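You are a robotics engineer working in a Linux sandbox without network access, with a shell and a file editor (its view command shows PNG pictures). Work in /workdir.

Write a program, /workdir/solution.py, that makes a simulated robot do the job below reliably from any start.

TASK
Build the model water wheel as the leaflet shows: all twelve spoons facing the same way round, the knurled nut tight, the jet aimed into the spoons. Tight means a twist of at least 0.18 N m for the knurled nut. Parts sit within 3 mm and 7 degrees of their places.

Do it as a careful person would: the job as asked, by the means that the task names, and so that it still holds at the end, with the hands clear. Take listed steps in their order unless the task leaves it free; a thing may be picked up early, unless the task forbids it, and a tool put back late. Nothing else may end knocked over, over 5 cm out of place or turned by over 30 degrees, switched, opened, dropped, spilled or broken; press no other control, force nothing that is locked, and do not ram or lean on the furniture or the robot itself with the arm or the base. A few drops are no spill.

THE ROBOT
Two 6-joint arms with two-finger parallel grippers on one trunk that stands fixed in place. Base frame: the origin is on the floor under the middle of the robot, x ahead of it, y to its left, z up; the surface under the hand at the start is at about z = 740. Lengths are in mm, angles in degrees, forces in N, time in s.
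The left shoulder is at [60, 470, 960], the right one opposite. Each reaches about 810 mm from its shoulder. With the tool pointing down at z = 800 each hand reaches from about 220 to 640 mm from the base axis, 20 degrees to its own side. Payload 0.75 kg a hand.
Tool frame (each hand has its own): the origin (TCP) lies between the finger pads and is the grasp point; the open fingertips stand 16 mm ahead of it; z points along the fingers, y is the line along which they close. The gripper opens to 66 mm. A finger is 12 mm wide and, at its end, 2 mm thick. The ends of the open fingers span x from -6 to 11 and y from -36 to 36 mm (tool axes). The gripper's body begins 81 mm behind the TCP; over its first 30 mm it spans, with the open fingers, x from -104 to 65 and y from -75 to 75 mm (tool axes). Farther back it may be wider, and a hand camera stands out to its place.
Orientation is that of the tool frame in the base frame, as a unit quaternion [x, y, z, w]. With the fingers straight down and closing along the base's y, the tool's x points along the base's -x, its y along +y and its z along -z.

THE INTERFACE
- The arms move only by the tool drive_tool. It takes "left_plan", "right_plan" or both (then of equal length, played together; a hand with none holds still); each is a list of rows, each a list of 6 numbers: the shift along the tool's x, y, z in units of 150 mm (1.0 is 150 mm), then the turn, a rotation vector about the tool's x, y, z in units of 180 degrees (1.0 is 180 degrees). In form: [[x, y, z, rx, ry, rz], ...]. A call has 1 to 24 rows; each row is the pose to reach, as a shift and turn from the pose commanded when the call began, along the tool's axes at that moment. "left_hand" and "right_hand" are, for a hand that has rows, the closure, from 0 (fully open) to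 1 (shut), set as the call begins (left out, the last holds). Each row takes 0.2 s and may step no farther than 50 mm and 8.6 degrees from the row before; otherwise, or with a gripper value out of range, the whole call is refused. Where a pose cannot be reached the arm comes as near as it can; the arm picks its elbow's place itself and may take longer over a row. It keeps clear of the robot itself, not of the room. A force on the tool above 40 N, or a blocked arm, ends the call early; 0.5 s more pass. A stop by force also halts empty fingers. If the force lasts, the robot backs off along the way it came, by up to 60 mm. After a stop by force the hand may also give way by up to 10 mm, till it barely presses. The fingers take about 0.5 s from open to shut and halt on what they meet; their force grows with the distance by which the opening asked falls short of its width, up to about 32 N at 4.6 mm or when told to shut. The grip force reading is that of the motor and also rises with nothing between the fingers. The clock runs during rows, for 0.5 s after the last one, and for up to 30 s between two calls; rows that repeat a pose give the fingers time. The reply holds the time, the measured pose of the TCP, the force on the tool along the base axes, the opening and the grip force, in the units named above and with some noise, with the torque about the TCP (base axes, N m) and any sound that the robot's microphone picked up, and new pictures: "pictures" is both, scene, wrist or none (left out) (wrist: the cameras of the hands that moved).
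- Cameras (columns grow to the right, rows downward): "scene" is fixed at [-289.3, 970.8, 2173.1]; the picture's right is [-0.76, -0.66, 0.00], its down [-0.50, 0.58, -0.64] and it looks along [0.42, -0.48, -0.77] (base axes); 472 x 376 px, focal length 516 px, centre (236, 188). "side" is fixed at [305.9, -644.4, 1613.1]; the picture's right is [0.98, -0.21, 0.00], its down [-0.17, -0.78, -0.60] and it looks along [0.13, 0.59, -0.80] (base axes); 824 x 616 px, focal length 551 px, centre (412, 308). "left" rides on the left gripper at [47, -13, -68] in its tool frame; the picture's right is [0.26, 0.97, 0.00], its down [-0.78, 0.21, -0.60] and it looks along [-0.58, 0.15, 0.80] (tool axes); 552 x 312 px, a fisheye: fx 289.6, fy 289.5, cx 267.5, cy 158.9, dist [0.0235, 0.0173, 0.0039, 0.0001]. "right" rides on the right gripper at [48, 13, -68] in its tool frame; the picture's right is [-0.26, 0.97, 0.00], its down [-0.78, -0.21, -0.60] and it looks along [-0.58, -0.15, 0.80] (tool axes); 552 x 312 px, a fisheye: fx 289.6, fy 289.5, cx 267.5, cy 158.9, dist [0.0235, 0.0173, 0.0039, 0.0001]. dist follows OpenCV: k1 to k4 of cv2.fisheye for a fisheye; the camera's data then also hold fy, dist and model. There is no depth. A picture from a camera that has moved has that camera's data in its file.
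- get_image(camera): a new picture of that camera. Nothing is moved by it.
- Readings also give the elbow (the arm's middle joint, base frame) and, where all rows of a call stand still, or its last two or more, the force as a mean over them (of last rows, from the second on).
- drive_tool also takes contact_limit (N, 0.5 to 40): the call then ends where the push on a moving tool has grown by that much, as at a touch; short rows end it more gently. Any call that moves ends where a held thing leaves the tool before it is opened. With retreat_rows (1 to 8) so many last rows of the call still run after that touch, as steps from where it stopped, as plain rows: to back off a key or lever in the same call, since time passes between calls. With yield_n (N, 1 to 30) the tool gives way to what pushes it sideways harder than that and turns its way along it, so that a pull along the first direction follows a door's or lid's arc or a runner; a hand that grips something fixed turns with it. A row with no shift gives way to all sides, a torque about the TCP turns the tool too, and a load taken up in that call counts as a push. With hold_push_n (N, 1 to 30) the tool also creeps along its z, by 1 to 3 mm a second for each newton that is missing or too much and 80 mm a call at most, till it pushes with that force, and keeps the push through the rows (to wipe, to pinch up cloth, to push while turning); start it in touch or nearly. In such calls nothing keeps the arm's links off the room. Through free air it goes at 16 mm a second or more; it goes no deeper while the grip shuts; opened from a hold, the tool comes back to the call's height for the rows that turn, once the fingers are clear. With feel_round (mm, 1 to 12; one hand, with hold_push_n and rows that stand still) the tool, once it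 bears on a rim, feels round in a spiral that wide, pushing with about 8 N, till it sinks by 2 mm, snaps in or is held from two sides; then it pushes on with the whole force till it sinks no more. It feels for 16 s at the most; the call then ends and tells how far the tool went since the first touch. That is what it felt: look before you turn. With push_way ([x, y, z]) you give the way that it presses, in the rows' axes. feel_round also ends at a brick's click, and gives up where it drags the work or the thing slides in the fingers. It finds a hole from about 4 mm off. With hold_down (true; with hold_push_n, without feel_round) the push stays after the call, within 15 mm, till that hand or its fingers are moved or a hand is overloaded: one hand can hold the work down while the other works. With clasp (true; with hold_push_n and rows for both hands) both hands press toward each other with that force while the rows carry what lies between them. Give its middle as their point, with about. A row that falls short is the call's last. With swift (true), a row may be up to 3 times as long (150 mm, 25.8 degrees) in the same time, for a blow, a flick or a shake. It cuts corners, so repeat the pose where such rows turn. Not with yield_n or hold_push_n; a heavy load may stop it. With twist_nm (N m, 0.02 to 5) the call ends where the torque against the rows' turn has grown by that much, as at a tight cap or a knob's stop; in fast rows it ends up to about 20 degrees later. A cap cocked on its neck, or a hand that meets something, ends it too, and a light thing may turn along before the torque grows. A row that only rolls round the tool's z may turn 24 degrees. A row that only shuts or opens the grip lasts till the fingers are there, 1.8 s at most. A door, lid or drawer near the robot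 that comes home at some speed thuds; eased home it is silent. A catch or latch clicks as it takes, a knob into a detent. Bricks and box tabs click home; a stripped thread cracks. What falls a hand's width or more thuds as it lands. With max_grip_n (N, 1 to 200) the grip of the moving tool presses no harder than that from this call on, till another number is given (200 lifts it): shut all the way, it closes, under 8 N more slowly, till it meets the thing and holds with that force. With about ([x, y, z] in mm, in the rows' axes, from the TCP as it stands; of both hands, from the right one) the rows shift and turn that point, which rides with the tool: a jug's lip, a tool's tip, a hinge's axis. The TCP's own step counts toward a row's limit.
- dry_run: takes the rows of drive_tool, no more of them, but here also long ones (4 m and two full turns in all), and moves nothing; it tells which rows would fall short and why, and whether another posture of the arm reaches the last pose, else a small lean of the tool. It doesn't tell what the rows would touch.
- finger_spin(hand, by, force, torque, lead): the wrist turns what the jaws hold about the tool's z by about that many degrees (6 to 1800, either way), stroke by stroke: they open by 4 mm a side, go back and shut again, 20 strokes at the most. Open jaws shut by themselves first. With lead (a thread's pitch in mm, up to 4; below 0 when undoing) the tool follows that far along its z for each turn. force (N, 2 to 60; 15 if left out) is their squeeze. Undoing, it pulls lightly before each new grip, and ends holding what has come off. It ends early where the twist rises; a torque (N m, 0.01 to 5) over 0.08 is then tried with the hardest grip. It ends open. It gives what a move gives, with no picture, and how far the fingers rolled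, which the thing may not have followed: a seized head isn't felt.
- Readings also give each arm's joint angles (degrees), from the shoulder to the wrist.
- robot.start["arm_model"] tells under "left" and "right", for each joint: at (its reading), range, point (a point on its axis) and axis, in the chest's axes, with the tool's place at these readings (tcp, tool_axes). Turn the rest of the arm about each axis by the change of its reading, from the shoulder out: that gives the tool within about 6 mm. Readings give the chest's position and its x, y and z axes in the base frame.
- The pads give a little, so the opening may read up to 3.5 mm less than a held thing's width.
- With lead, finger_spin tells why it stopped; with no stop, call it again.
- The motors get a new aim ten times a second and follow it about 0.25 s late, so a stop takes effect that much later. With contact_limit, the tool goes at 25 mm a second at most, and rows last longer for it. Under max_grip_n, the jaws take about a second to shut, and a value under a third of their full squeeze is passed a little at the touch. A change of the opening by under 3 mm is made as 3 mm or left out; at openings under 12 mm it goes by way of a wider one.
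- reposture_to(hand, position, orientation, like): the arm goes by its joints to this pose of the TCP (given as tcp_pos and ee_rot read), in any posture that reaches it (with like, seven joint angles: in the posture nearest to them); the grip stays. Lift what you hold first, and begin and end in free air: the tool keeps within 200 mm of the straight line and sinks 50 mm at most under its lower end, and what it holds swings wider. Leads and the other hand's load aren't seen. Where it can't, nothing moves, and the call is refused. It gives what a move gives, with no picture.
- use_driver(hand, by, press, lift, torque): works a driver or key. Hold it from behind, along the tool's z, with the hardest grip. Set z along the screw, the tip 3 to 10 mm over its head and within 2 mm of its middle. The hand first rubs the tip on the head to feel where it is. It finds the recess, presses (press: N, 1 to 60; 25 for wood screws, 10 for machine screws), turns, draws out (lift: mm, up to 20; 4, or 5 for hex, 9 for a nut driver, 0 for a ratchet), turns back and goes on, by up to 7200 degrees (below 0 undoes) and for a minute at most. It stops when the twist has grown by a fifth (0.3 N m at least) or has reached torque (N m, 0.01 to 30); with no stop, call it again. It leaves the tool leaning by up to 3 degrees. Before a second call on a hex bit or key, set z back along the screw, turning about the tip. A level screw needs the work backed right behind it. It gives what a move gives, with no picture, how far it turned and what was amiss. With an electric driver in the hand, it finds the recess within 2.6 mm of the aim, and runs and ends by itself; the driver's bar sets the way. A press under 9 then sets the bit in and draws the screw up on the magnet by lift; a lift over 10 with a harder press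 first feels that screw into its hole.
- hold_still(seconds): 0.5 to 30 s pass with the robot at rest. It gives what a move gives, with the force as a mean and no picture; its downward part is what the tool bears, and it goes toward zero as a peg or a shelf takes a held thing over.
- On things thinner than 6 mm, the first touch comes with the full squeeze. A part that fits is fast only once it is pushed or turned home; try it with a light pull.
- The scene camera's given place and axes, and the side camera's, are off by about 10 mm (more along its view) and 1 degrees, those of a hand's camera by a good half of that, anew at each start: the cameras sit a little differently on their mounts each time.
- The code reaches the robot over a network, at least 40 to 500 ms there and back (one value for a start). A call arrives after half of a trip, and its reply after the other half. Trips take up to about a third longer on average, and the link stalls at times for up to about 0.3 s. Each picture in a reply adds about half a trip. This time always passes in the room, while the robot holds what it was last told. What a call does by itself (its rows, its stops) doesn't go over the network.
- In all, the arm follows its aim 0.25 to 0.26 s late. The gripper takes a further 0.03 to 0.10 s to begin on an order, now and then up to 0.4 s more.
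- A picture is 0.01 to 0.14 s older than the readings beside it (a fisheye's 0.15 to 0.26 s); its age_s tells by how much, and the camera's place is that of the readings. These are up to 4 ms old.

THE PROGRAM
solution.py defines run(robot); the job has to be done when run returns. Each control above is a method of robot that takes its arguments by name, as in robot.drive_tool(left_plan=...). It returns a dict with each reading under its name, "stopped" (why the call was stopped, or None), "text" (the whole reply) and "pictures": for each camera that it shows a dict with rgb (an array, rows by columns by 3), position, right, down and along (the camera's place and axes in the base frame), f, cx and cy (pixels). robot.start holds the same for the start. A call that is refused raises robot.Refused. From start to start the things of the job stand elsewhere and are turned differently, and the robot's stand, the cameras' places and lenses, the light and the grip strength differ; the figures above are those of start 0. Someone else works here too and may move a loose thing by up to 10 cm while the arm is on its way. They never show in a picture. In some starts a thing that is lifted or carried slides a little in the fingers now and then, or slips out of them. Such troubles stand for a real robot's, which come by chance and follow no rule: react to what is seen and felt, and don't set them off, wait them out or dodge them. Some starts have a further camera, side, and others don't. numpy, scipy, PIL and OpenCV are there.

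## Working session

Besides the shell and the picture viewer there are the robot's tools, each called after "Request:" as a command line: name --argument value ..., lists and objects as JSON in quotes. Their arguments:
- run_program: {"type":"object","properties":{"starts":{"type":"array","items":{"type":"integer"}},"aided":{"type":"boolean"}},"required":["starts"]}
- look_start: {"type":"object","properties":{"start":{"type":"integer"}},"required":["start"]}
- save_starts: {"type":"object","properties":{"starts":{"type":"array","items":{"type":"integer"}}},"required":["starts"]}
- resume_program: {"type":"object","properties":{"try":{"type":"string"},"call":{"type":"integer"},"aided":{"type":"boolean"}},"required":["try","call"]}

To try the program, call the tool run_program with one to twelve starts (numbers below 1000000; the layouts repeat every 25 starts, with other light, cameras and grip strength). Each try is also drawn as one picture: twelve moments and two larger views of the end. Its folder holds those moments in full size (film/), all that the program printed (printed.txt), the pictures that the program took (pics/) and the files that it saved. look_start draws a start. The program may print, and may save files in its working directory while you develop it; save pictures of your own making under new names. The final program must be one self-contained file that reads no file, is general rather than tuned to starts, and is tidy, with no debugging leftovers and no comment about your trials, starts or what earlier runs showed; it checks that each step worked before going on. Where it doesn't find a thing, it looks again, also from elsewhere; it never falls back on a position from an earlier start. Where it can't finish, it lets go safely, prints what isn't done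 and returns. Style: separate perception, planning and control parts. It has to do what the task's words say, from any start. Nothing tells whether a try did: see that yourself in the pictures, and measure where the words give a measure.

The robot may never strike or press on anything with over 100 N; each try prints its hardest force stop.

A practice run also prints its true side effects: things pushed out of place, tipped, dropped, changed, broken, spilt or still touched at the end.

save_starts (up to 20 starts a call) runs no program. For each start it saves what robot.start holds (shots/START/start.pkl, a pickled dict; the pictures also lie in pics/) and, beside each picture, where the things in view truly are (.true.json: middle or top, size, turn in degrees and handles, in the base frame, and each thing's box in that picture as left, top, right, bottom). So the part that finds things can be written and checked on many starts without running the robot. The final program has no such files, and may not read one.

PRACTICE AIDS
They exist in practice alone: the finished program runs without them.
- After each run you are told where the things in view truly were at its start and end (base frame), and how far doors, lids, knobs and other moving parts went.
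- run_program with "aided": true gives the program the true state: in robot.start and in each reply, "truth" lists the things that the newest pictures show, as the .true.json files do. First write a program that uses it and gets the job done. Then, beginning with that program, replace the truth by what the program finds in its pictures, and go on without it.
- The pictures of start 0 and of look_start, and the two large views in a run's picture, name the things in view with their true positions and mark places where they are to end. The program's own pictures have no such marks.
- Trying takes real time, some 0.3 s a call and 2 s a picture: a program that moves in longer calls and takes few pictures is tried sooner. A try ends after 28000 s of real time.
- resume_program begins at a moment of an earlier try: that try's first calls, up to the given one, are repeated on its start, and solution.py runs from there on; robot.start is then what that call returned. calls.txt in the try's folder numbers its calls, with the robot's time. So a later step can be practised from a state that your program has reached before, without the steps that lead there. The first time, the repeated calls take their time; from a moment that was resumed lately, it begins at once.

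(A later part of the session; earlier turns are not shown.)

View /workdir/v/a.png

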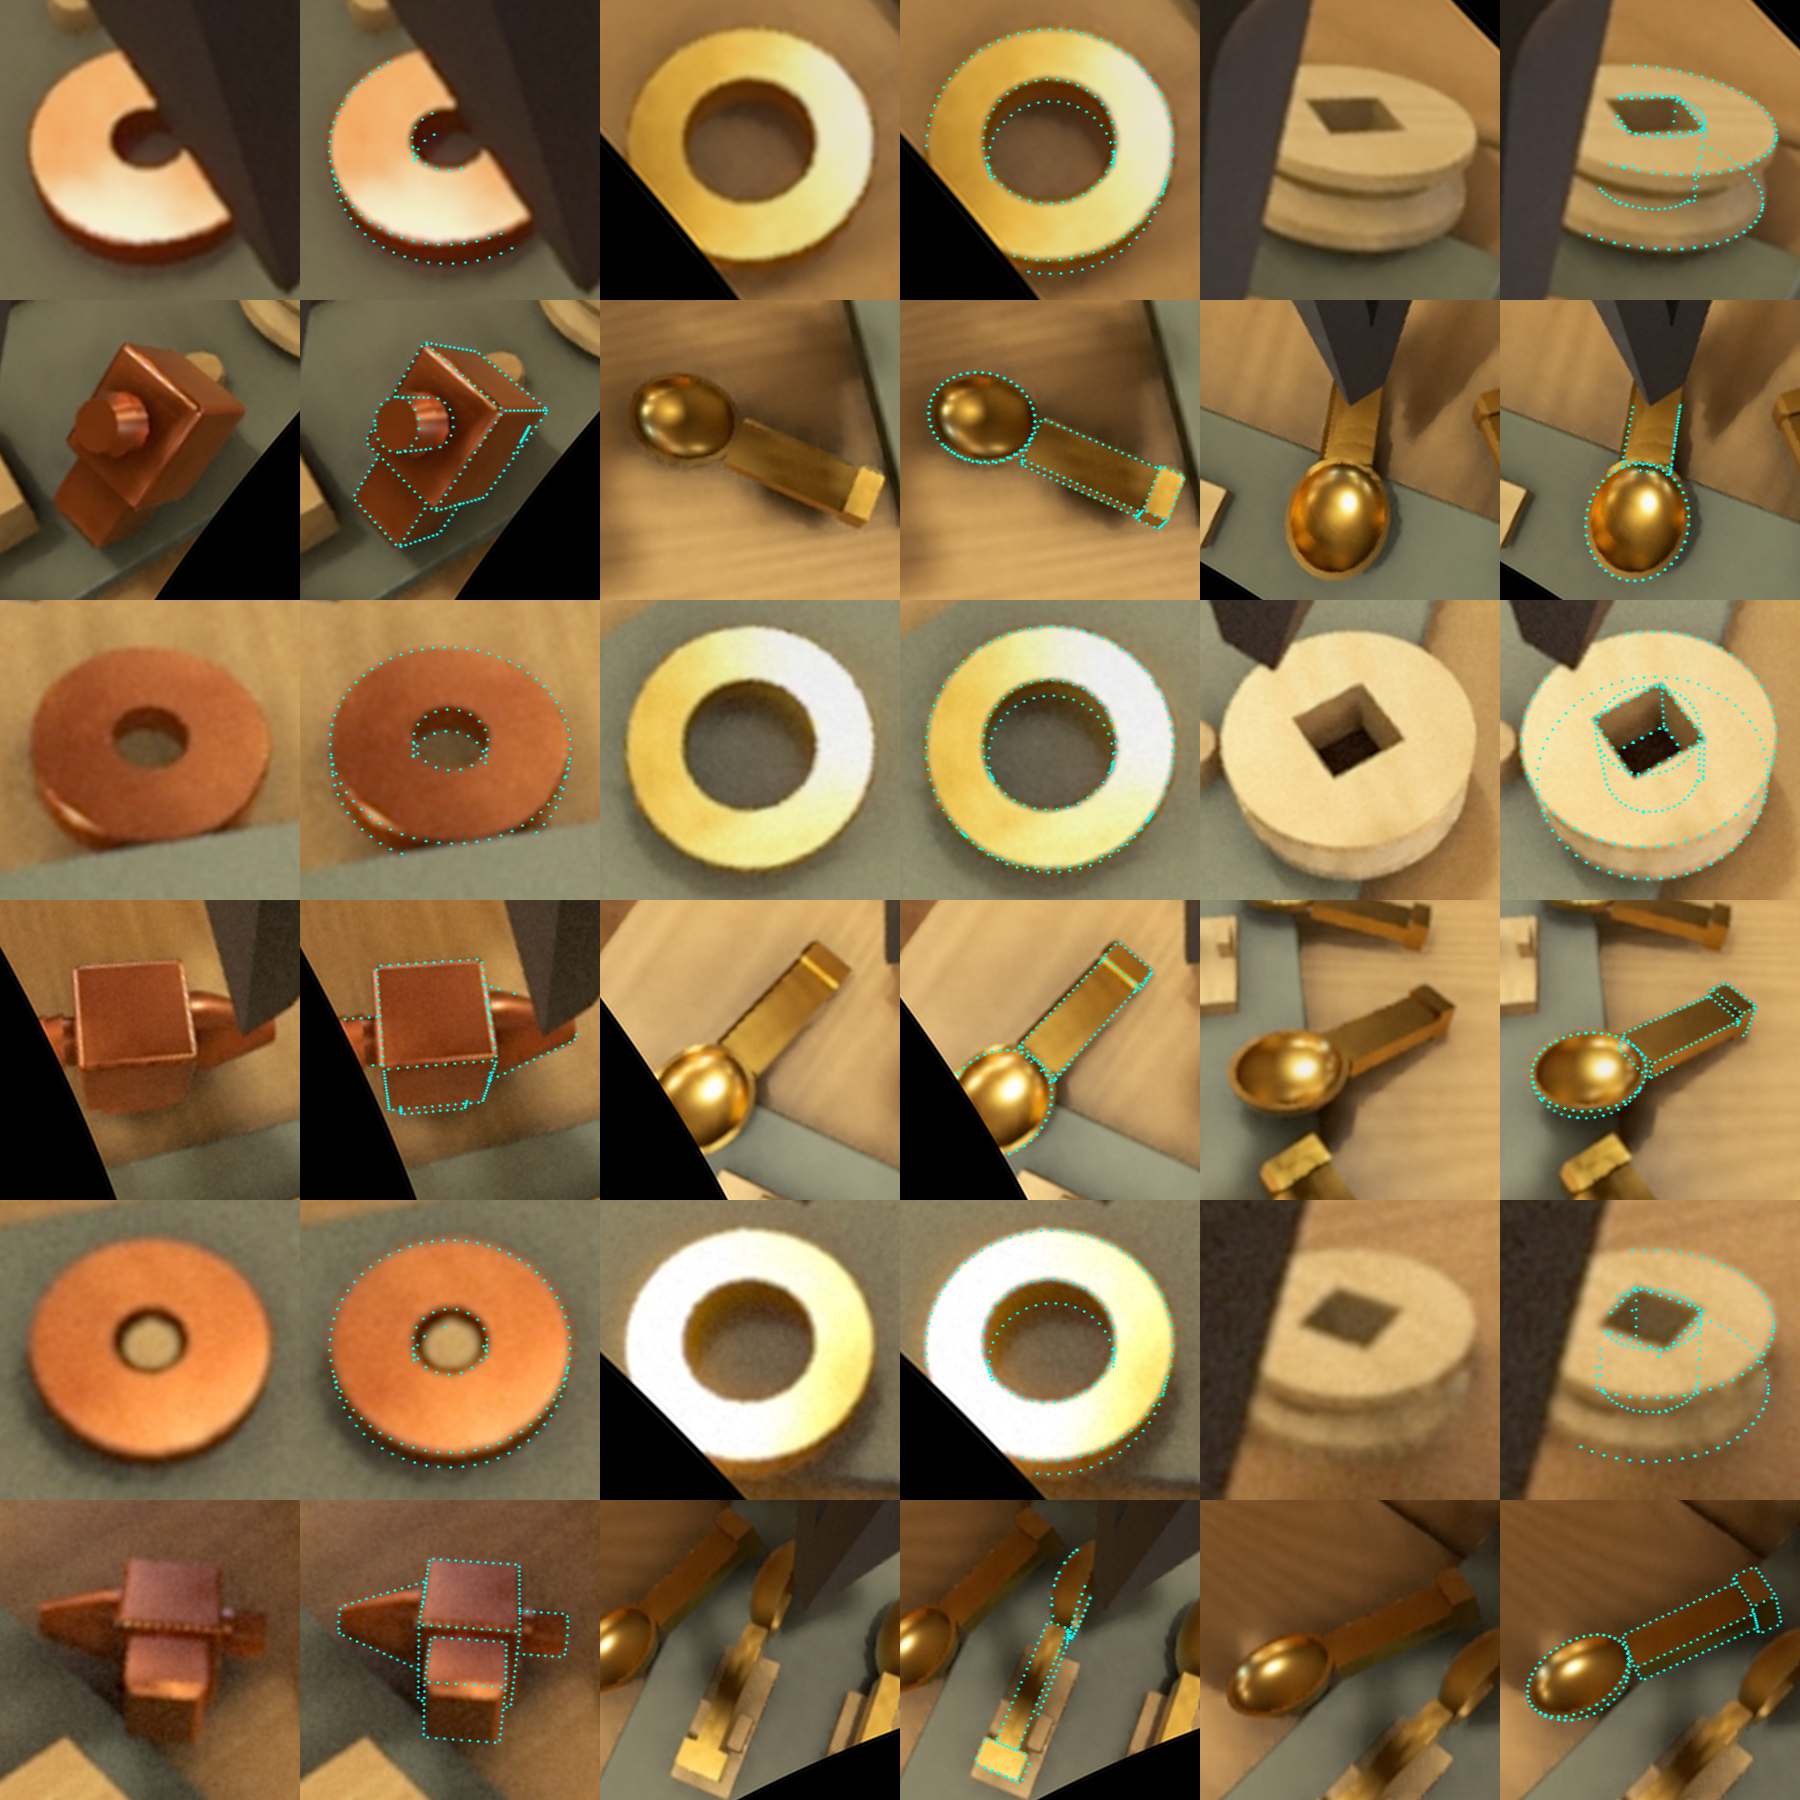

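```bash
cd /workdir; ls; ls src dev runs; wc -l src/*.py dev/*.py
```

```text
dev
geo.py
mont.py
pics
runs
shots
solution.py
src
start0
tools_truth.py
v
dev:
__pycache__
an1.py
an10.py
an11.py
an2.py
an3.py
an4.py
an5.py
an6.py
an7.py
an8.py
an9.py
ba.py
collect.py
crop.py
dims.json
dims.py
kin.py
probe2.py
probe3.py
sfm.py
show.py

runs:
003_start0
004_start0
004_start1
005_start0
005_start12
005_start5
006_start16
006_start23
006_start4
007_start0
007_start7

src:
10_base.py
20_shapes.py
35_robot.py
40_view.py
  118 src/10_base.py
  209 src/20_shapes.py
   75 src/35_robot.py
  175 src/40_view.py
   12 dev/an1.py
    8 dev/an10.py
   26 dev/an11.py
   35 dev/an2.py
   17 dev/an3.py
   31 dev/an4.py
   16 dev/an5.py
   28 dev/an6.py
   12 dev/an7.py
   36 dev/an8.py
   22 dev/an9.py
   61 dev/ba.py
   60 dev/collect.py
   26 dev/crop.py
   66 dev/dims.py
   69 dev/kin.py
   30 dev/probe2.py
   31 dev/probe3.py
  104 dev/sfm.py
    8 dev/show.py
 1275 total
```

```bash
cd /workdir; cat src/10_base.py src/20_shapes.py
```

```text
"""Builds the model water wheel with two arms.

Lengths are in mm and angles in degrees. A pose is a 4 x 4 matrix. The file has these parts: geometry, the models
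of the kit and of the robot, perception, planning, control, and the steps of the job.
"""
import itertools
from collections import namedtuple
from functools import cached_property

import cv2
import numpy as np
from scipy import ndimage
from scipy.spatial import ConvexHull, cKDTree
from scipy.spatial.transform import Rotation

cv2.setNumThreads(1)

# ----------------------------------------------------------------------------------------------------------------
# Geometry
# ----------------------------------------------------------------------------------------------------------------

UP = np.array([0.0, 0.0, 1.0])


def shift(x, y=None, z=None):
    pose = np.eye(4)
    pose[:3, 3] = x if y is None else (x, y, z)
    return pose


def about_axis(axis, angle):
    c, s = np.cos(np.radians(angle)), np.sin(np.radians(angle))
    i, j = (axis + 1) % 3, (axis + 2) % 3
    pose = np.eye(4)
    pose[i, i], pose[i, j], pose[j, i], pose[j, j] = c, -s, s, c
    return pose


def rx(angle):
    return about_axis(0, angle)


def ry(angle):
    return about_axis(1, angle)


def rz(angle):
    return about_axis(2, angle)


def inverse(pose):
    out = np.eye(4)
    out[:3, :3] = pose[:3, :3].T
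    out[:3, 3] = -pose[:3, :3].T @ pose[:3, 3]
    return out


def apply(pose, points):
    return np.asarray(points) @ pose[:3, :3].T + pose[:3, 3]


def unit(vectors):
    vectors = np.asarray(vectors)
    return vectors / (np.sqrt((vectors * vectors).sum(-1, keepdims=True)) + 1e-12)


def cross(a, b):
    return a[..., [1, 2, 0]] * b[..., [2, 0, 1]] - a[..., [2, 0, 1]] * b[..., [1, 2, 0]]


def dot(a, b):
    return np.einsum('...i,...i->...', a, b)


def wrap(angle, period=360.0):
    return (angle + period / 2) % period - period / 2


def heading(vector):
    return np.degrees(np.arctan2(vector[1], vector[0]))


def angle_between(a, b):
    return np.degrees(np.arccos(np.clip(unit(a) @ unit(b), -1, 1)))


def nudge(step):
    """The pose of a step (shift, rotation vector in degrees)."""
    pose = shift(step[:3])
    pose[:3, :3] = cv2.Rodrigues(np.radians(np.asarray(step[3:], float)))[0]
    return pose


def step_of(pose):
    """The inverse of nudge."""
    return np.r_[pose[:3, 3], Rotation.from_matrix(pose[:3, :3]).as_rotvec(degrees=True)]


def step_between(a, b):
    """The step from pose a to pose b, along the axes of a."""
    return step_of(inverse(a) @ b)


def adjoint(pose):
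    """Carries a small step along the axes of the pose into the frame in which the pose is given."""
    rot, out = pose[:3, :3], np.zeros((6, 6))
    out[:3, :3] = out[3:, 3:] = rot
    out[:3, 3:] = np.radians(cross(pose[:3, 3], rot.T).T)
    return out


def turn_about(point, turn):
    return shift(point) @ turn @ shift(-np.asarray(point))


def turn_onto(a, b):
    """The least turn that takes direction a to direction b."""
    return nudge(np.r_[0, 0, 0, unit(cross(np.asarray(a, float), np.asarray(b, float))) * angle_between(a, b)])
FIELD_REACH = 15.0


class Solid:
    """A body given by a test for inner points and by points on its edges.

    An edge point has a tangent (zero on a smooth surface) and the normals on its two sides.
    """

    def __init__(self, rows, inside):
        self.points, self.tangents, self.first, self.second = (np.concatenate(part) for part in zip(*rows))
        self.inside = inside

    def placed(self, pose):
        """The solid after a move, which may also stretch it."""
        back = np.linalg.inv(pose)
        row = (apply(pose, self.points), unit(self.tangents @ pose[:3, :3].T),
               unit(self.first @ back[:3, :3]), unit(self.second @ back[:3, :3]))
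        return Solid([row], lambda points: self.inside(apply(back, points)))


def area_test(loops):
    """A test for points of the plane inside the first loop and outside the others."""
    low = loops[0].min(0) - 1
    size = np.ceil((loops[0].max(0) + 1 - low) * 4).astype(int)
    area = np.zeros(size[::-1], np.uint8)
    cv2.fillPoly(area, [np.round((loop - low) * 64).astype(np.int32) for loop in loops], 1, shift=4)

    def test(a, b):
        cols = np.clip(np.round((a - low[0]) * 4).astype(int), 0, size[0] - 1)
        rows = np.clip(np.round((b - low[1]) * 4).astype(int), 0, size[1] - 1)
        return area[rows, cols] > 0
    return test


def sides_of(loop, hole=False):
    """For each side of a plane loop: its ends, its outward normal, the normal before it, and if it starts sharp."""
    after = np.roll(loop, -1, 0)
    counter_clockwise = (loop[:, 0] * after[:, 1] - loop[:, 1] * after[:, 0]).sum() > 0
    normals = unit((after - loop)[:, ::-1] * [1, -1]) * (1 if counter_clockwise != hole else -1)
    before = np.roll(normals, 1, 0)
    return zip(loop, after, normals, before, dot(normals, before) < 0.93)


def spaced(a, b, spacing):
    count = max(1, int(round(np.linalg.norm(np.subtract(b, a)) / spacing)))
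    return np.asarray(a, float) + np.outer((np.arange(count) + 0.5) / count, np.subtract(b, a))


def edge_row(points, tangent, first, second):
    return tuple(np.broadcast_to(np.asarray(part, float), points.shape) for part in (points, tangent, first, second))


def prism(loops, low, high, spacing=2.5):
    """An outline with holes, drawn out along z."""
    loops = [np.array(loop, float) for loop in loops]
    rows = []
    for index, loop in enumerate(loops):
        for a, b, normal, before, sharp in sides_of(loop, index > 0):
            for z, cap in ((low, -UP), (high, UP)):
                rows.append(edge_row(spaced([*a, z], [*b, z], spacing), unit([*(b - a), 0]), [*normal, 0], cap))
            rows.append(edge_row(spaced([*a, low], [*a, high], spacing), UP * sharp, [*normal, 0], [*before, 0]))
    test = area_test(loops)
    return Solid(rows, lambda p: test(p[:, 0], p[:, 1]) & (p[:, 2] >= low) & (p[:, 2] <= high))


def lathe(profile, spacing=2.5):
    """A closed profile (radius, height) turned about z."""
    profile = np.array(profile, float)
    rows = []

    def ring(vector, angles):
        return np.c_[vector[0] * np.cos(angles), vector[0] * np.sin(angles), np.full(len(angles), vector[1])]

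    for a, b, normal, before, sharp in sides_of(profile):
        if a[0] > 0:
            angles = np.linspace(0, 2 * np.pi, max(8, int(round(2 * np.pi * a[0] / spacing))), endpoint=False)
            rows.append((ring(a, angles), ring([sharp, 0], angles + np.pi / 2), ring(normal, angles),
                         ring(before, angles)))
        if abs(normal[0]) > 0.3 and a[0] + b[0] > 0 and np.linalg.norm(b - a) > 1.2:
            angles = np.linspace(0, 2 * np.pi, 36, endpoint=False)
            for point in spaced(a, b, spacing):
                rows.append((ring(point, angles), np.zeros((36, 3)), ring(normal, angles - np.pi / 36),
                             ring(normal, angles + np.pi / 36)))
    test = area_test([profile])
    return Solid(rows, lambda p: test(np.hypot(p[:, 0], p[:, 1]), p[:, 2]))


def loft(sections, spacing=2.5):
    """A body through rectangles (z, least x, most x, least y, most y), given by falling z."""
    sections = np.array(sections, float)
    loops = [np.array([(a, c, z), (b, c, z), (b, d, z), (a, d, z)]) for z, a, b, c, d in sections]
    rows = []
    for index, (upper, lower) in enumerate(zip(loops, loops[1:])):
        along = np.roll(upper, -1, 0) - upper
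        normals = unit(cross(lower - upper, along))
        for k in range(4):
            rows.append(edge_row(spaced(upper[k], lower[k], spacing), unit(lower[k] - upper[k]), normals[k],
                                 normals[k - 1]))
            if index == 0:
                rows.append(edge_row(spaced(upper[k], upper[k] + along[k], spacing / 2), unit(along[k]), normals[k], UP))

    def inside(points):
        a, b, c, d = (np.interp(-points[:, 2], -sections[:, 0], bound) for bound in sections.T[1:])
        x, y, z = points.T
        return (x >= a) & (x <= b) & (y >= c) & (y <= d) & (z <= sections[0, 0]) & (z >= sections[-1, 0])
    return Solid(rows, inside)


def rectangle(length, width, x=0.0, y=0.0):
    return [(x + a * length / 2, y + b * width / 2) for a, b in ((-1, -1), (1, -1), (1, 1), (-1, 1))]


def circle(radius, count=24):
    angles = np.linspace(0, 2 * np.pi, count, endpoint=False)
    return radius * np.c_[np.cos(angles), np.sin(angles)]


def block(length, width, low, high, x=0.0, y=0.0, spacing=2.5):
    return prism([rectangle(length, width, x, y)], low, high, spacing)


def tube(inner, outer, low, high, spacing=2.5):
    return lathe([(inner, low), (outer, low), (outer, high), (inner, high)], spacing)


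class Shape:
    """A rigid thing made of solids: its edges, and the space that it fills."""

    def __init__(self, solids, cell=1.0):
        self.solids, self.cell = solids, cell
        self.points, self.tangents, self.first, self.second = (
            np.concatenate([getattr(solid, name) for solid in solids]).astype(np.float32)
            for name in ('points', 'tangents', 'first', 'second'))
        self.sharp = self.tangents.any(1)
        self.low, self.high = self.points.min(0) - 2 * cell, self.points.max(0) + 2 * cell
        self.centre = (self.low + self.high) / 2
        self.radius = float(np.linalg.norm(self.points - self.centre, axis=1).max())

    @cached_property
    def filled(self):
        grid = np.zeros(np.ceil((self.high - self.low) / self.cell).astype(int), bool)
        for solid in self.solids:
            first = ((solid.points.min(0) - self.low) / self.cell - 1).astype(int)
            last = np.minimum(((solid.points.max(0) - self.low) / self.cell + 2).astype(int), grid.shape)
            part = grid[tuple(slice(a, b) for a, b in zip(first, last))]
            cells = np.indices(part.shape[1:]).reshape(2, -1).T
            for index, layer in enumerate(part):
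                points = (np.c_[np.full(len(cells), index), cells] + first + 0.5) * self.cell + self.low
                layer |= solid.inside(points).reshape(layer.shape)
        return grid

    @cached_property
    def skin(self):
        """Points that cover the surface."""
        cells = np.argwhere(self.filled & ~ndimage.binary_erosion(self.filled))
        _, kept = np.unique((cells * self.cell // 3).astype(int) @ [1 << 20, 1 << 10, 1], return_index=True)
        return np.r_[(cells[kept] + 0.5) * self.cell + self.low, self.points[self.sharp]].astype(np.float32)

    @cached_property
    def field(self):
        """The distance to the surface (below zero inside), on a grid that reaches beyond the shape."""
        grid = np.pad(self.filled, int(np.ceil(FIELD_REACH / self.cell)))
        outside, inside = ndimage.distance_transform_edt(~grid), ndimage.distance_transform_edt(grid)
        return (np.where(grid, 0.5 - inside, outside - 0.5) * self.cell).astype(np.float32)

    def distances(self, points):
        """How far points are from the surface; FIELD_REACH at the most."""
        cells = (points - self.low) / self.cell + np.ceil(FIELD_REACH / self.cell) - 0.5
        near = ((cells > 0) & (cells < np.array(self.field.shape) - 1)).all(-1)
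        out = np.full(near.shape, FIELD_REACH)
        out[near] = np.minimum(ndimage.map_coordinates(self.field, cells[near].T, order=1), FIELD_REACH)
        return out

    def holds(self, points):
        cells = ((points - self.low) / self.cell).astype(np.int32)
        np.clip(cells, 0, np.array(self.filled.shape) - 1, out=cells)
        return self.filled[cells[..., 0], cells[..., 1], cells[..., 2]]

    def hides(self, points, eye):
        """Which points are behind the shape as seen from the eye (all in the shape's frame)."""
        way = unit(eye - points).astype(np.float32)
        with np.errstate(divide='ignore', invalid='ignore'):
            a, b = (self.low - points) / way, (self.high - points) / way
        enter, leave = np.maximum(np.minimum(a, b).max(1), 1.2), np.maximum(a, b).min(1)
        hidden = np.zeros(len(points), bool)
        rays = np.flatnonzero(leave > enter)
        if len(rays):
            lengths = (leave - enter)[rays]
            steps = np.linspace(0, 1, int(np.clip(lengths.max() / 2, 3, 32)), dtype=np.float32) ** 1.4
            along = enter[rays, None] + lengths[:, None] * steps
            hidden[rays] = self.holds(points[rays, None] + way[rays, None] * along[..., None]).any(1)
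        return hidden

    def edges(self, eye, most=None):
        """The edge points seen from the eye (in the shape's frame): their numbers, and the way across the edge."""
        sight = unit(eye.astype(np.float32) - self.points)
        first, second = dot(self.first, sight), dot(self.second, sight)
        outline = first * second < 0
        ids = np.flatnonzero(outline | (self.sharp & (first > 0) & (second > 0)))
        if most and len(ids) > 1.5 * most:
            ids = ids[np.linspace(0, len(ids) - 1, int(1.5 * most)).astype(int)]
        sight, middle = sight[ids], self.first[ids] + self.second[ids]
        across = np.where(self.sharp[ids, None], cross(self.tangents[ids], sight),
                          middle - dot(middle, sight)[:, None] * sight)
        across *= np.where(dot(across, middle) < 0, -1, 1)[:, None]
        clear = self.first[ids] * (first[ids, None] > -0.1) + self.second[ids] * (second[ids, None] > -0.1)
        seen = (dot(across, across) > 0.05) & ~self.hides(self.points[ids] + 0.9 * self.cell * clear, eye)
        return ids[seen], unit(across[seen]), outline[ids[seen]]
```

```bash
cd /workdir; cat src/35_robot.py src/40_view.py
```

```text
# ----------------------------------------------------------------------------------------------------------------
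# The robot
# ----------------------------------------------------------------------------------------------------------------

LEFT, RIGHT = 'left', 'right'
SHOULDERS = {LEFT: np.array([60.0, 470.0, 960.0]), RIGHT: np.array([60.0, -470.0, 960.0])}
ELBOW, FOREARM, HAND = np.array([60.0, 0.0, 300.0]), 300.0, 199.8
LEAST_JOINTS = np.array([-110.0, -85.0, 28.0, -125.0, 13.0, -173.0])
MOST_JOINTS = np.array([110.0, 66.0, 165.0, 125.0, 120.0, 173.0])
FULL_GAP = 66.0


def joint_frames(side, joints):
    """The frames of the six joints, each after its turn, and that of the tool."""
    frames = [shift(SHOULDERS[side]) @ rz(joints[0])]
    for link in (ry(joints[1]), shift(ELBOW) @ ry(joints[2]), shift(0, 0, FOREARM) @ rz(joints[3]), ry(joints[4]),
                 rz(joints[5]), shift(0, 0, HAND)):
        frames.append(frames[-1] @ link)
    return np.array(frames)


def joint_axes(frames):
    return frames[np.arange(6), :3, [2, 1, 1, 2, 1, 2]]


def tool_pose(side, joints):
    return joint_frames(side, joints)[-1]


def solve_joints(side, pose):
    """The joint angles for a pose of the tool, with the elbow up and the wrist bent down; None if it is too far."""
    wrist = pose[:3, 3] - HAND * pose[:3, 2] - SHOULDERS[side]
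    upper, crook = np.linalg.norm(ELBOW), np.arctan2(ELBOW[0], ELBOW[2])
    cosine = (wrist @ wrist - upper ** 2 - FOREARM ** 2) / (2 * upper * FOREARM)
    if abs(cosine) > 1:
        return None
    bend = np.arccos(cosine)
    lift = np.arctan2(np.hypot(*wrist[:2]), wrist[2]) - np.arctan2(FOREARM * np.sin(bend), upper + FOREARM * cosine)
    turn = (rz(heading(wrist)) @ ry(np.degrees(lift + bend))).T @ pose
    return np.degrees([np.arctan2(wrist[1], wrist[0]), lift - crook, bend + crook, np.arctan2(turn[1, 2], turn[0, 2]),
                       np.arccos(np.clip(turn[2, 2], -1, 1)), np.arctan2(turn[2, 1], -turn[2, 0])])


def joint_room(joints):
    """How far the joints are from the ends of the ranges that are used."""
    return -np.inf if joints is None else min((joints - LEAST_JOINTS).min(), (MOST_JOINTS - joints).min())


def weight_torques(side, joints):
    """The torques (N m) that the arm's own weight puts on its joints."""
    frames = joint_frames(side, joints)
    axes, torques = joint_axes(frames), np.zeros(6)
    for link, mass, centre in ((1, 0.8, ELBOW / 2), (2, 0.7, (0, 0, 170)), (4, 0.15, (0, 0, 45)),
                               (5, 0.65, (-12, 0, 100))):
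        levers = apply(frames[link], centre) - frames[:link + 1, :3, 3]
        torques[:link + 1] -= 9.81e-3 * mass * cross(axes[:link + 1], levers)[:, 2]
    return torques


def pointing(bearing, lean, roll):
    """The tool's orientation: down, leaning out along a bearing, and rolled about its own z."""
    return rz(bearing) @ ry(180 - lean) @ rz(roll)


def bearing_of(side, point):
    return heading(point - SHOULDERS[side])


FINGER_SECTIONS = np.array([(15.15, -1.43, 8.59, 0.16, 1.39), (-36, -20.1, 18.42, 5.4, 25), (-47, -25, 28.5, 6, 28),
                            (-62, -29, 29, 6, 28.5), (-81, -24, 24, 6, 28.5)])


def finger_poses(gap):
    """Where the two fingers are in the tool's frame; the second is the mirror image of the first."""
    return shift(0, gap / 2, 0), np.diag([1.0, -1.0, 1.0, 1.0]) @ shift(0, gap / 2, 0)
class Thing:
    """A shape at a pose. sd says how far each of its six freedoms may be off, along its own axes."""

    def __init__(self, shape, pose, sd=None):
        self.shape, self.pose, self.sd = shape, pose, sd

    @property
    def place(self):
        return self.pose[:3, 3]

    def moved(self, pose, sd=None):
        return Thing(self.shape, pose, self.sd if sd is None else sd)


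class View:
    """A picture of a hand's camera, with the camera's pose."""

    def __init__(self, picture, pose):
        self.rgb = np.ascontiguousarray(picture['rgb'][..., :3])
        self.focal = np.array([picture['f'], picture['fy']])
        self.middle = np.array([picture['cx'], picture['cy']])
        self.lens = np.array(picture['dist'])
        self.pose, self.sd = pose, None
        self.free = np.ones(self.rgb.shape[:2], np.uint8)
        self.tensors = {}

    @property
    def place(self):
        return self.pose[:3, 3]

    def bend(self, angle):
        square, k = angle * angle, self.lens
        return 1 + square * (k[0] + square * (k[1] + square * (k[2] + square * k[3])))

    def pixels(self, points):
        local = (points - self.place) @ self.pose[:3, :3]
        radius = np.hypot(local[..., 0], local[..., 1]) + 1e-9
        angle = np.arctan2(radius, local[..., 2])
        return self.middle + self.focal * local[..., :2] * (angle * self.bend(angle) / radius)[..., None]

    def rays(self, pixels):
        flat = (np.asarray(pixels, float) - self.middle) / self.focal
        bent = angle = np.hypot(flat[..., 0], flat[..., 1]) + 1e-12
        for _ in range(6):
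            angle = bent / self.bend(angle)
        local = np.concatenate([flat * (np.sin(angle) / bent)[..., None], np.cos(angle)[..., None]], -1)
        return local @ self.pose[:3, :3].T

    def on_level(self, pixels, z):
        rays = self.rays(pixels)
        return self.place + rays * ((z - self.place[2]) / np.minimum(rays[..., 2], -1e-3))[..., None]

    def shows(self, pixels):
        return sample(self.free, pixels, cv2.INTER_NEAREST) > 0

    def colours(self):
        """Brightness and two colour differences, all as logarithms."""
        mix = np.array([[0.35, 0.45, 0.2], [1.6, -1.6, 0], [0, 0.8, -0.8]], np.float32)
        return cv2.transform(np.log(self.rgb.astype(np.float32) + 18), mix)

    def tensor(self, blur):
        """How sharply the picture changes, and in which way (as a doubled angle)."""
        if blur not in self.tensors:
            smooth = cv2.GaussianBlur(self.colours(), (0, 0), blur)
            gx, gy = (cv2.Sobel(smooth, -1, a, 1 - a, scale=np.hypot(blur, 1) / 8) for a in (1, 0))
            total = np.ones((1, 3), np.float32)
            self.tensors[blur] = cv2.merge([cv2.transform(gx * gx - gy * gy, total), cv2.transform(2 * gx * gy, total)])
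        return self.tensors[blur]


def sample(image, pixels, how=cv2.INTER_LINEAR):
    """The image's values at any array of pixels; zero outside."""
    flat = pixels.reshape(-1, 2).astype(np.float32)
    padded = np.zeros((len(flat) // 512 + 1, 512, 2), np.float32)
    padded.reshape(-1, 2)[:len(flat)] = flat
    values = cv2.remap(image, padded, None, how).reshape((-1,) + image.shape[2:])
    return values[:len(flat)].reshape(pixels.shape[:-1] + image.shape[2:])


Trace = namedtuple('Trace', 'ids points across outline pixels steps')
Match = namedtuple('Match', 'trace slopes offsets weights')


def trace_edges(view, thing, others=(), most=None):
    """Where the edges of a thing should show in a view. A step is one pixel across the edge."""
    ids, across, outline = thing.shape.edges(apply(inverse(thing.pose), view.place), most)
    points = apply(thing.pose, thing.shape.points[ids])
    pixels = view.pixels(points)
    seen = view.shows(pixels)
    for other in others:
        if other is not thing and seen.any() and in_line(view, thing, other):
            back = inverse(other.pose)
            seen[seen] = ~other.shape.hides(apply(back, points[seen] + 1.0 * UP), apply(back, view.place))
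    points, pixels, across = points[seen], pixels[seen], across[seen] @ thing.pose[:3, :3].T
    reach = np.linalg.norm(points - view.place, axis=1, keepdims=True) / view.focal[0]
    return Trace(ids[seen], points, across / reach, outline[seen], pixels, view.pixels(points + across * reach) - pixels)


def in_line(view, a, b):
    """Whether two things may overlap in a view."""
    ways = [apply(thing.pose, thing.shape.centre) - view.place for thing in (a, b)]
    sizes = [np.arcsin(min(1.0, thing.shape.radius / np.linalg.norm(way))) for thing, way in zip((a, b), ways)]
    return angle_between(*ways) < np.degrees(sum(sizes))


def edge_strength(view, pixels, steps, blur):
    way = unit(steps)
    tensor = sample(view.tensor(blur), pixels)
    along = tensor[..., 0] * (way[..., 0] ** 2 - way[..., 1] ** 2) + tensor[..., 1] * 2 * way[..., 0] * way[..., 1]
    return np.sqrt(np.maximum(2 * along - np.hypot(tensor[..., 0], tensor[..., 1]), 0))


def match_edges(view, trace, reach, blur):
    """For each traced point, the three best edges of the picture within reach (pixels)."""
    stride = max(0.5, blur / 2)
    offsets = np.arange(-np.ceil(reach / stride) - 1, np.ceil(reach / stride) + 2) * stride
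    pixels = trace.pixels[:, None] + trace.steps[:, None] * offsets[:, None]
    strength = edge_strength(view, pixels, trace.steps[:, None], blur)
    left, here, right = strength[:, :-2], strength[:, 1:-1], strength[:, 2:]
    peaks = here * ((here > left) & (here >= right) & view.shows(pixels[:, 1:-1]))
    best = np.argsort(-peaks, axis=1)[:, :3]
    left, here, right, peaks = (np.take_along_axis(a, best, 1) for a in (left, here, right, peaks))
    fine = np.clip(0.5 * (right - left) / np.maximum(2 * here - left - right, 1e-6), -0.5, 0.5)
    slopes = np.c_[trace.across, np.radians(cross(trace.points, trace.across))]
    return Match(trace, slopes, offsets[best + 1] + fine * stride, peaks ** 2 / (peaks ** 2 + FAINT ** 2))


def weigh(match, moved, spread):
    """Given how far each point has moved: where its edge most likely is, and the trust in that."""
    likely = match.weights * np.exp(-0.5 * ((match.offsets - moved[:, None]) / spread) ** 2)
    total = likely.sum(1)
    return (likely * match.offsets).sum(1) / (total + 1e-9), total / (total + 0.25)


def align(views, things, spreads, others=(), most=500):
    """Moves those views and things that have an sd till the things' edges lie on those of the pictures.

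    Each spread (pixels) is one round. Returns the matches of the last round, by view and thing.
    """
    movers = [item for item in (*views, *things) if item.sd is not None]
    slot = {id(item): slice(6 * i, 6 * i + 6) for i, item in enumerate(movers)}
    stiffness = np.concatenate([1 / np.square(item.sd) for item in movers])
    starts = [item.pose for item in movers]
    matches = {}
    for spread in spreads:
        matches, slopes = {}, {}
        for view, thing in itertools.product(views, things):
            trace = trace_edges(view, thing, others, most)
            if len(trace.ids) >= 6:
                match = matches[view, thing] = match_edges(view, trace, 2.5 * spread + 1, 0.8 if spread < 2.5 else 2.0)
                ends = [(item, sign) for item, sign in ((view, -1), (thing, 1)) if item.sd is not None]
                slopes[view, thing] = (np.r_[tuple(slot[id(item)] for item, _ in ends)].astype(int),
                                       np.hstack([sign * match.slopes @ adjoint(item.pose) for item, sign in ends]))
        gone = np.concatenate([step_between(start, item.pose) for start, item in zip(starts, movers)])
        step = np.zeros(len(gone))
        for narrowing in (1.0, 0.85, 0.7, 0.6):
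            matrix, pull = np.diag(stiffness), -stiffness * gone
            for key, (columns, slope) in slopes.items():
                goal, trust = weigh(matches[key], slope @ step[columns], spread * narrowing)
                weighted = slope.T * trust / (4 + spread ** 2)
                matrix[np.ix_(columns, columns)] += weighted @ slope
                pull[columns] += weighted @ goal
            step = np.linalg.solve(matrix, pull)
        for item in movers:
            item.pose = item.pose @ nudge(step[slot[id(item)]])
    return matches


def support(view, trace, slack=1.0):
    """For each traced point, how clearly (0 to 1) the picture has an edge there."""
    match = match_edges(view, trace, 2 * slack + 1, 0.8)
    return (match.weights * np.exp(-0.5 * (match.offsets / slack) ** 2)).max(1)


FAINT = 0.025
```

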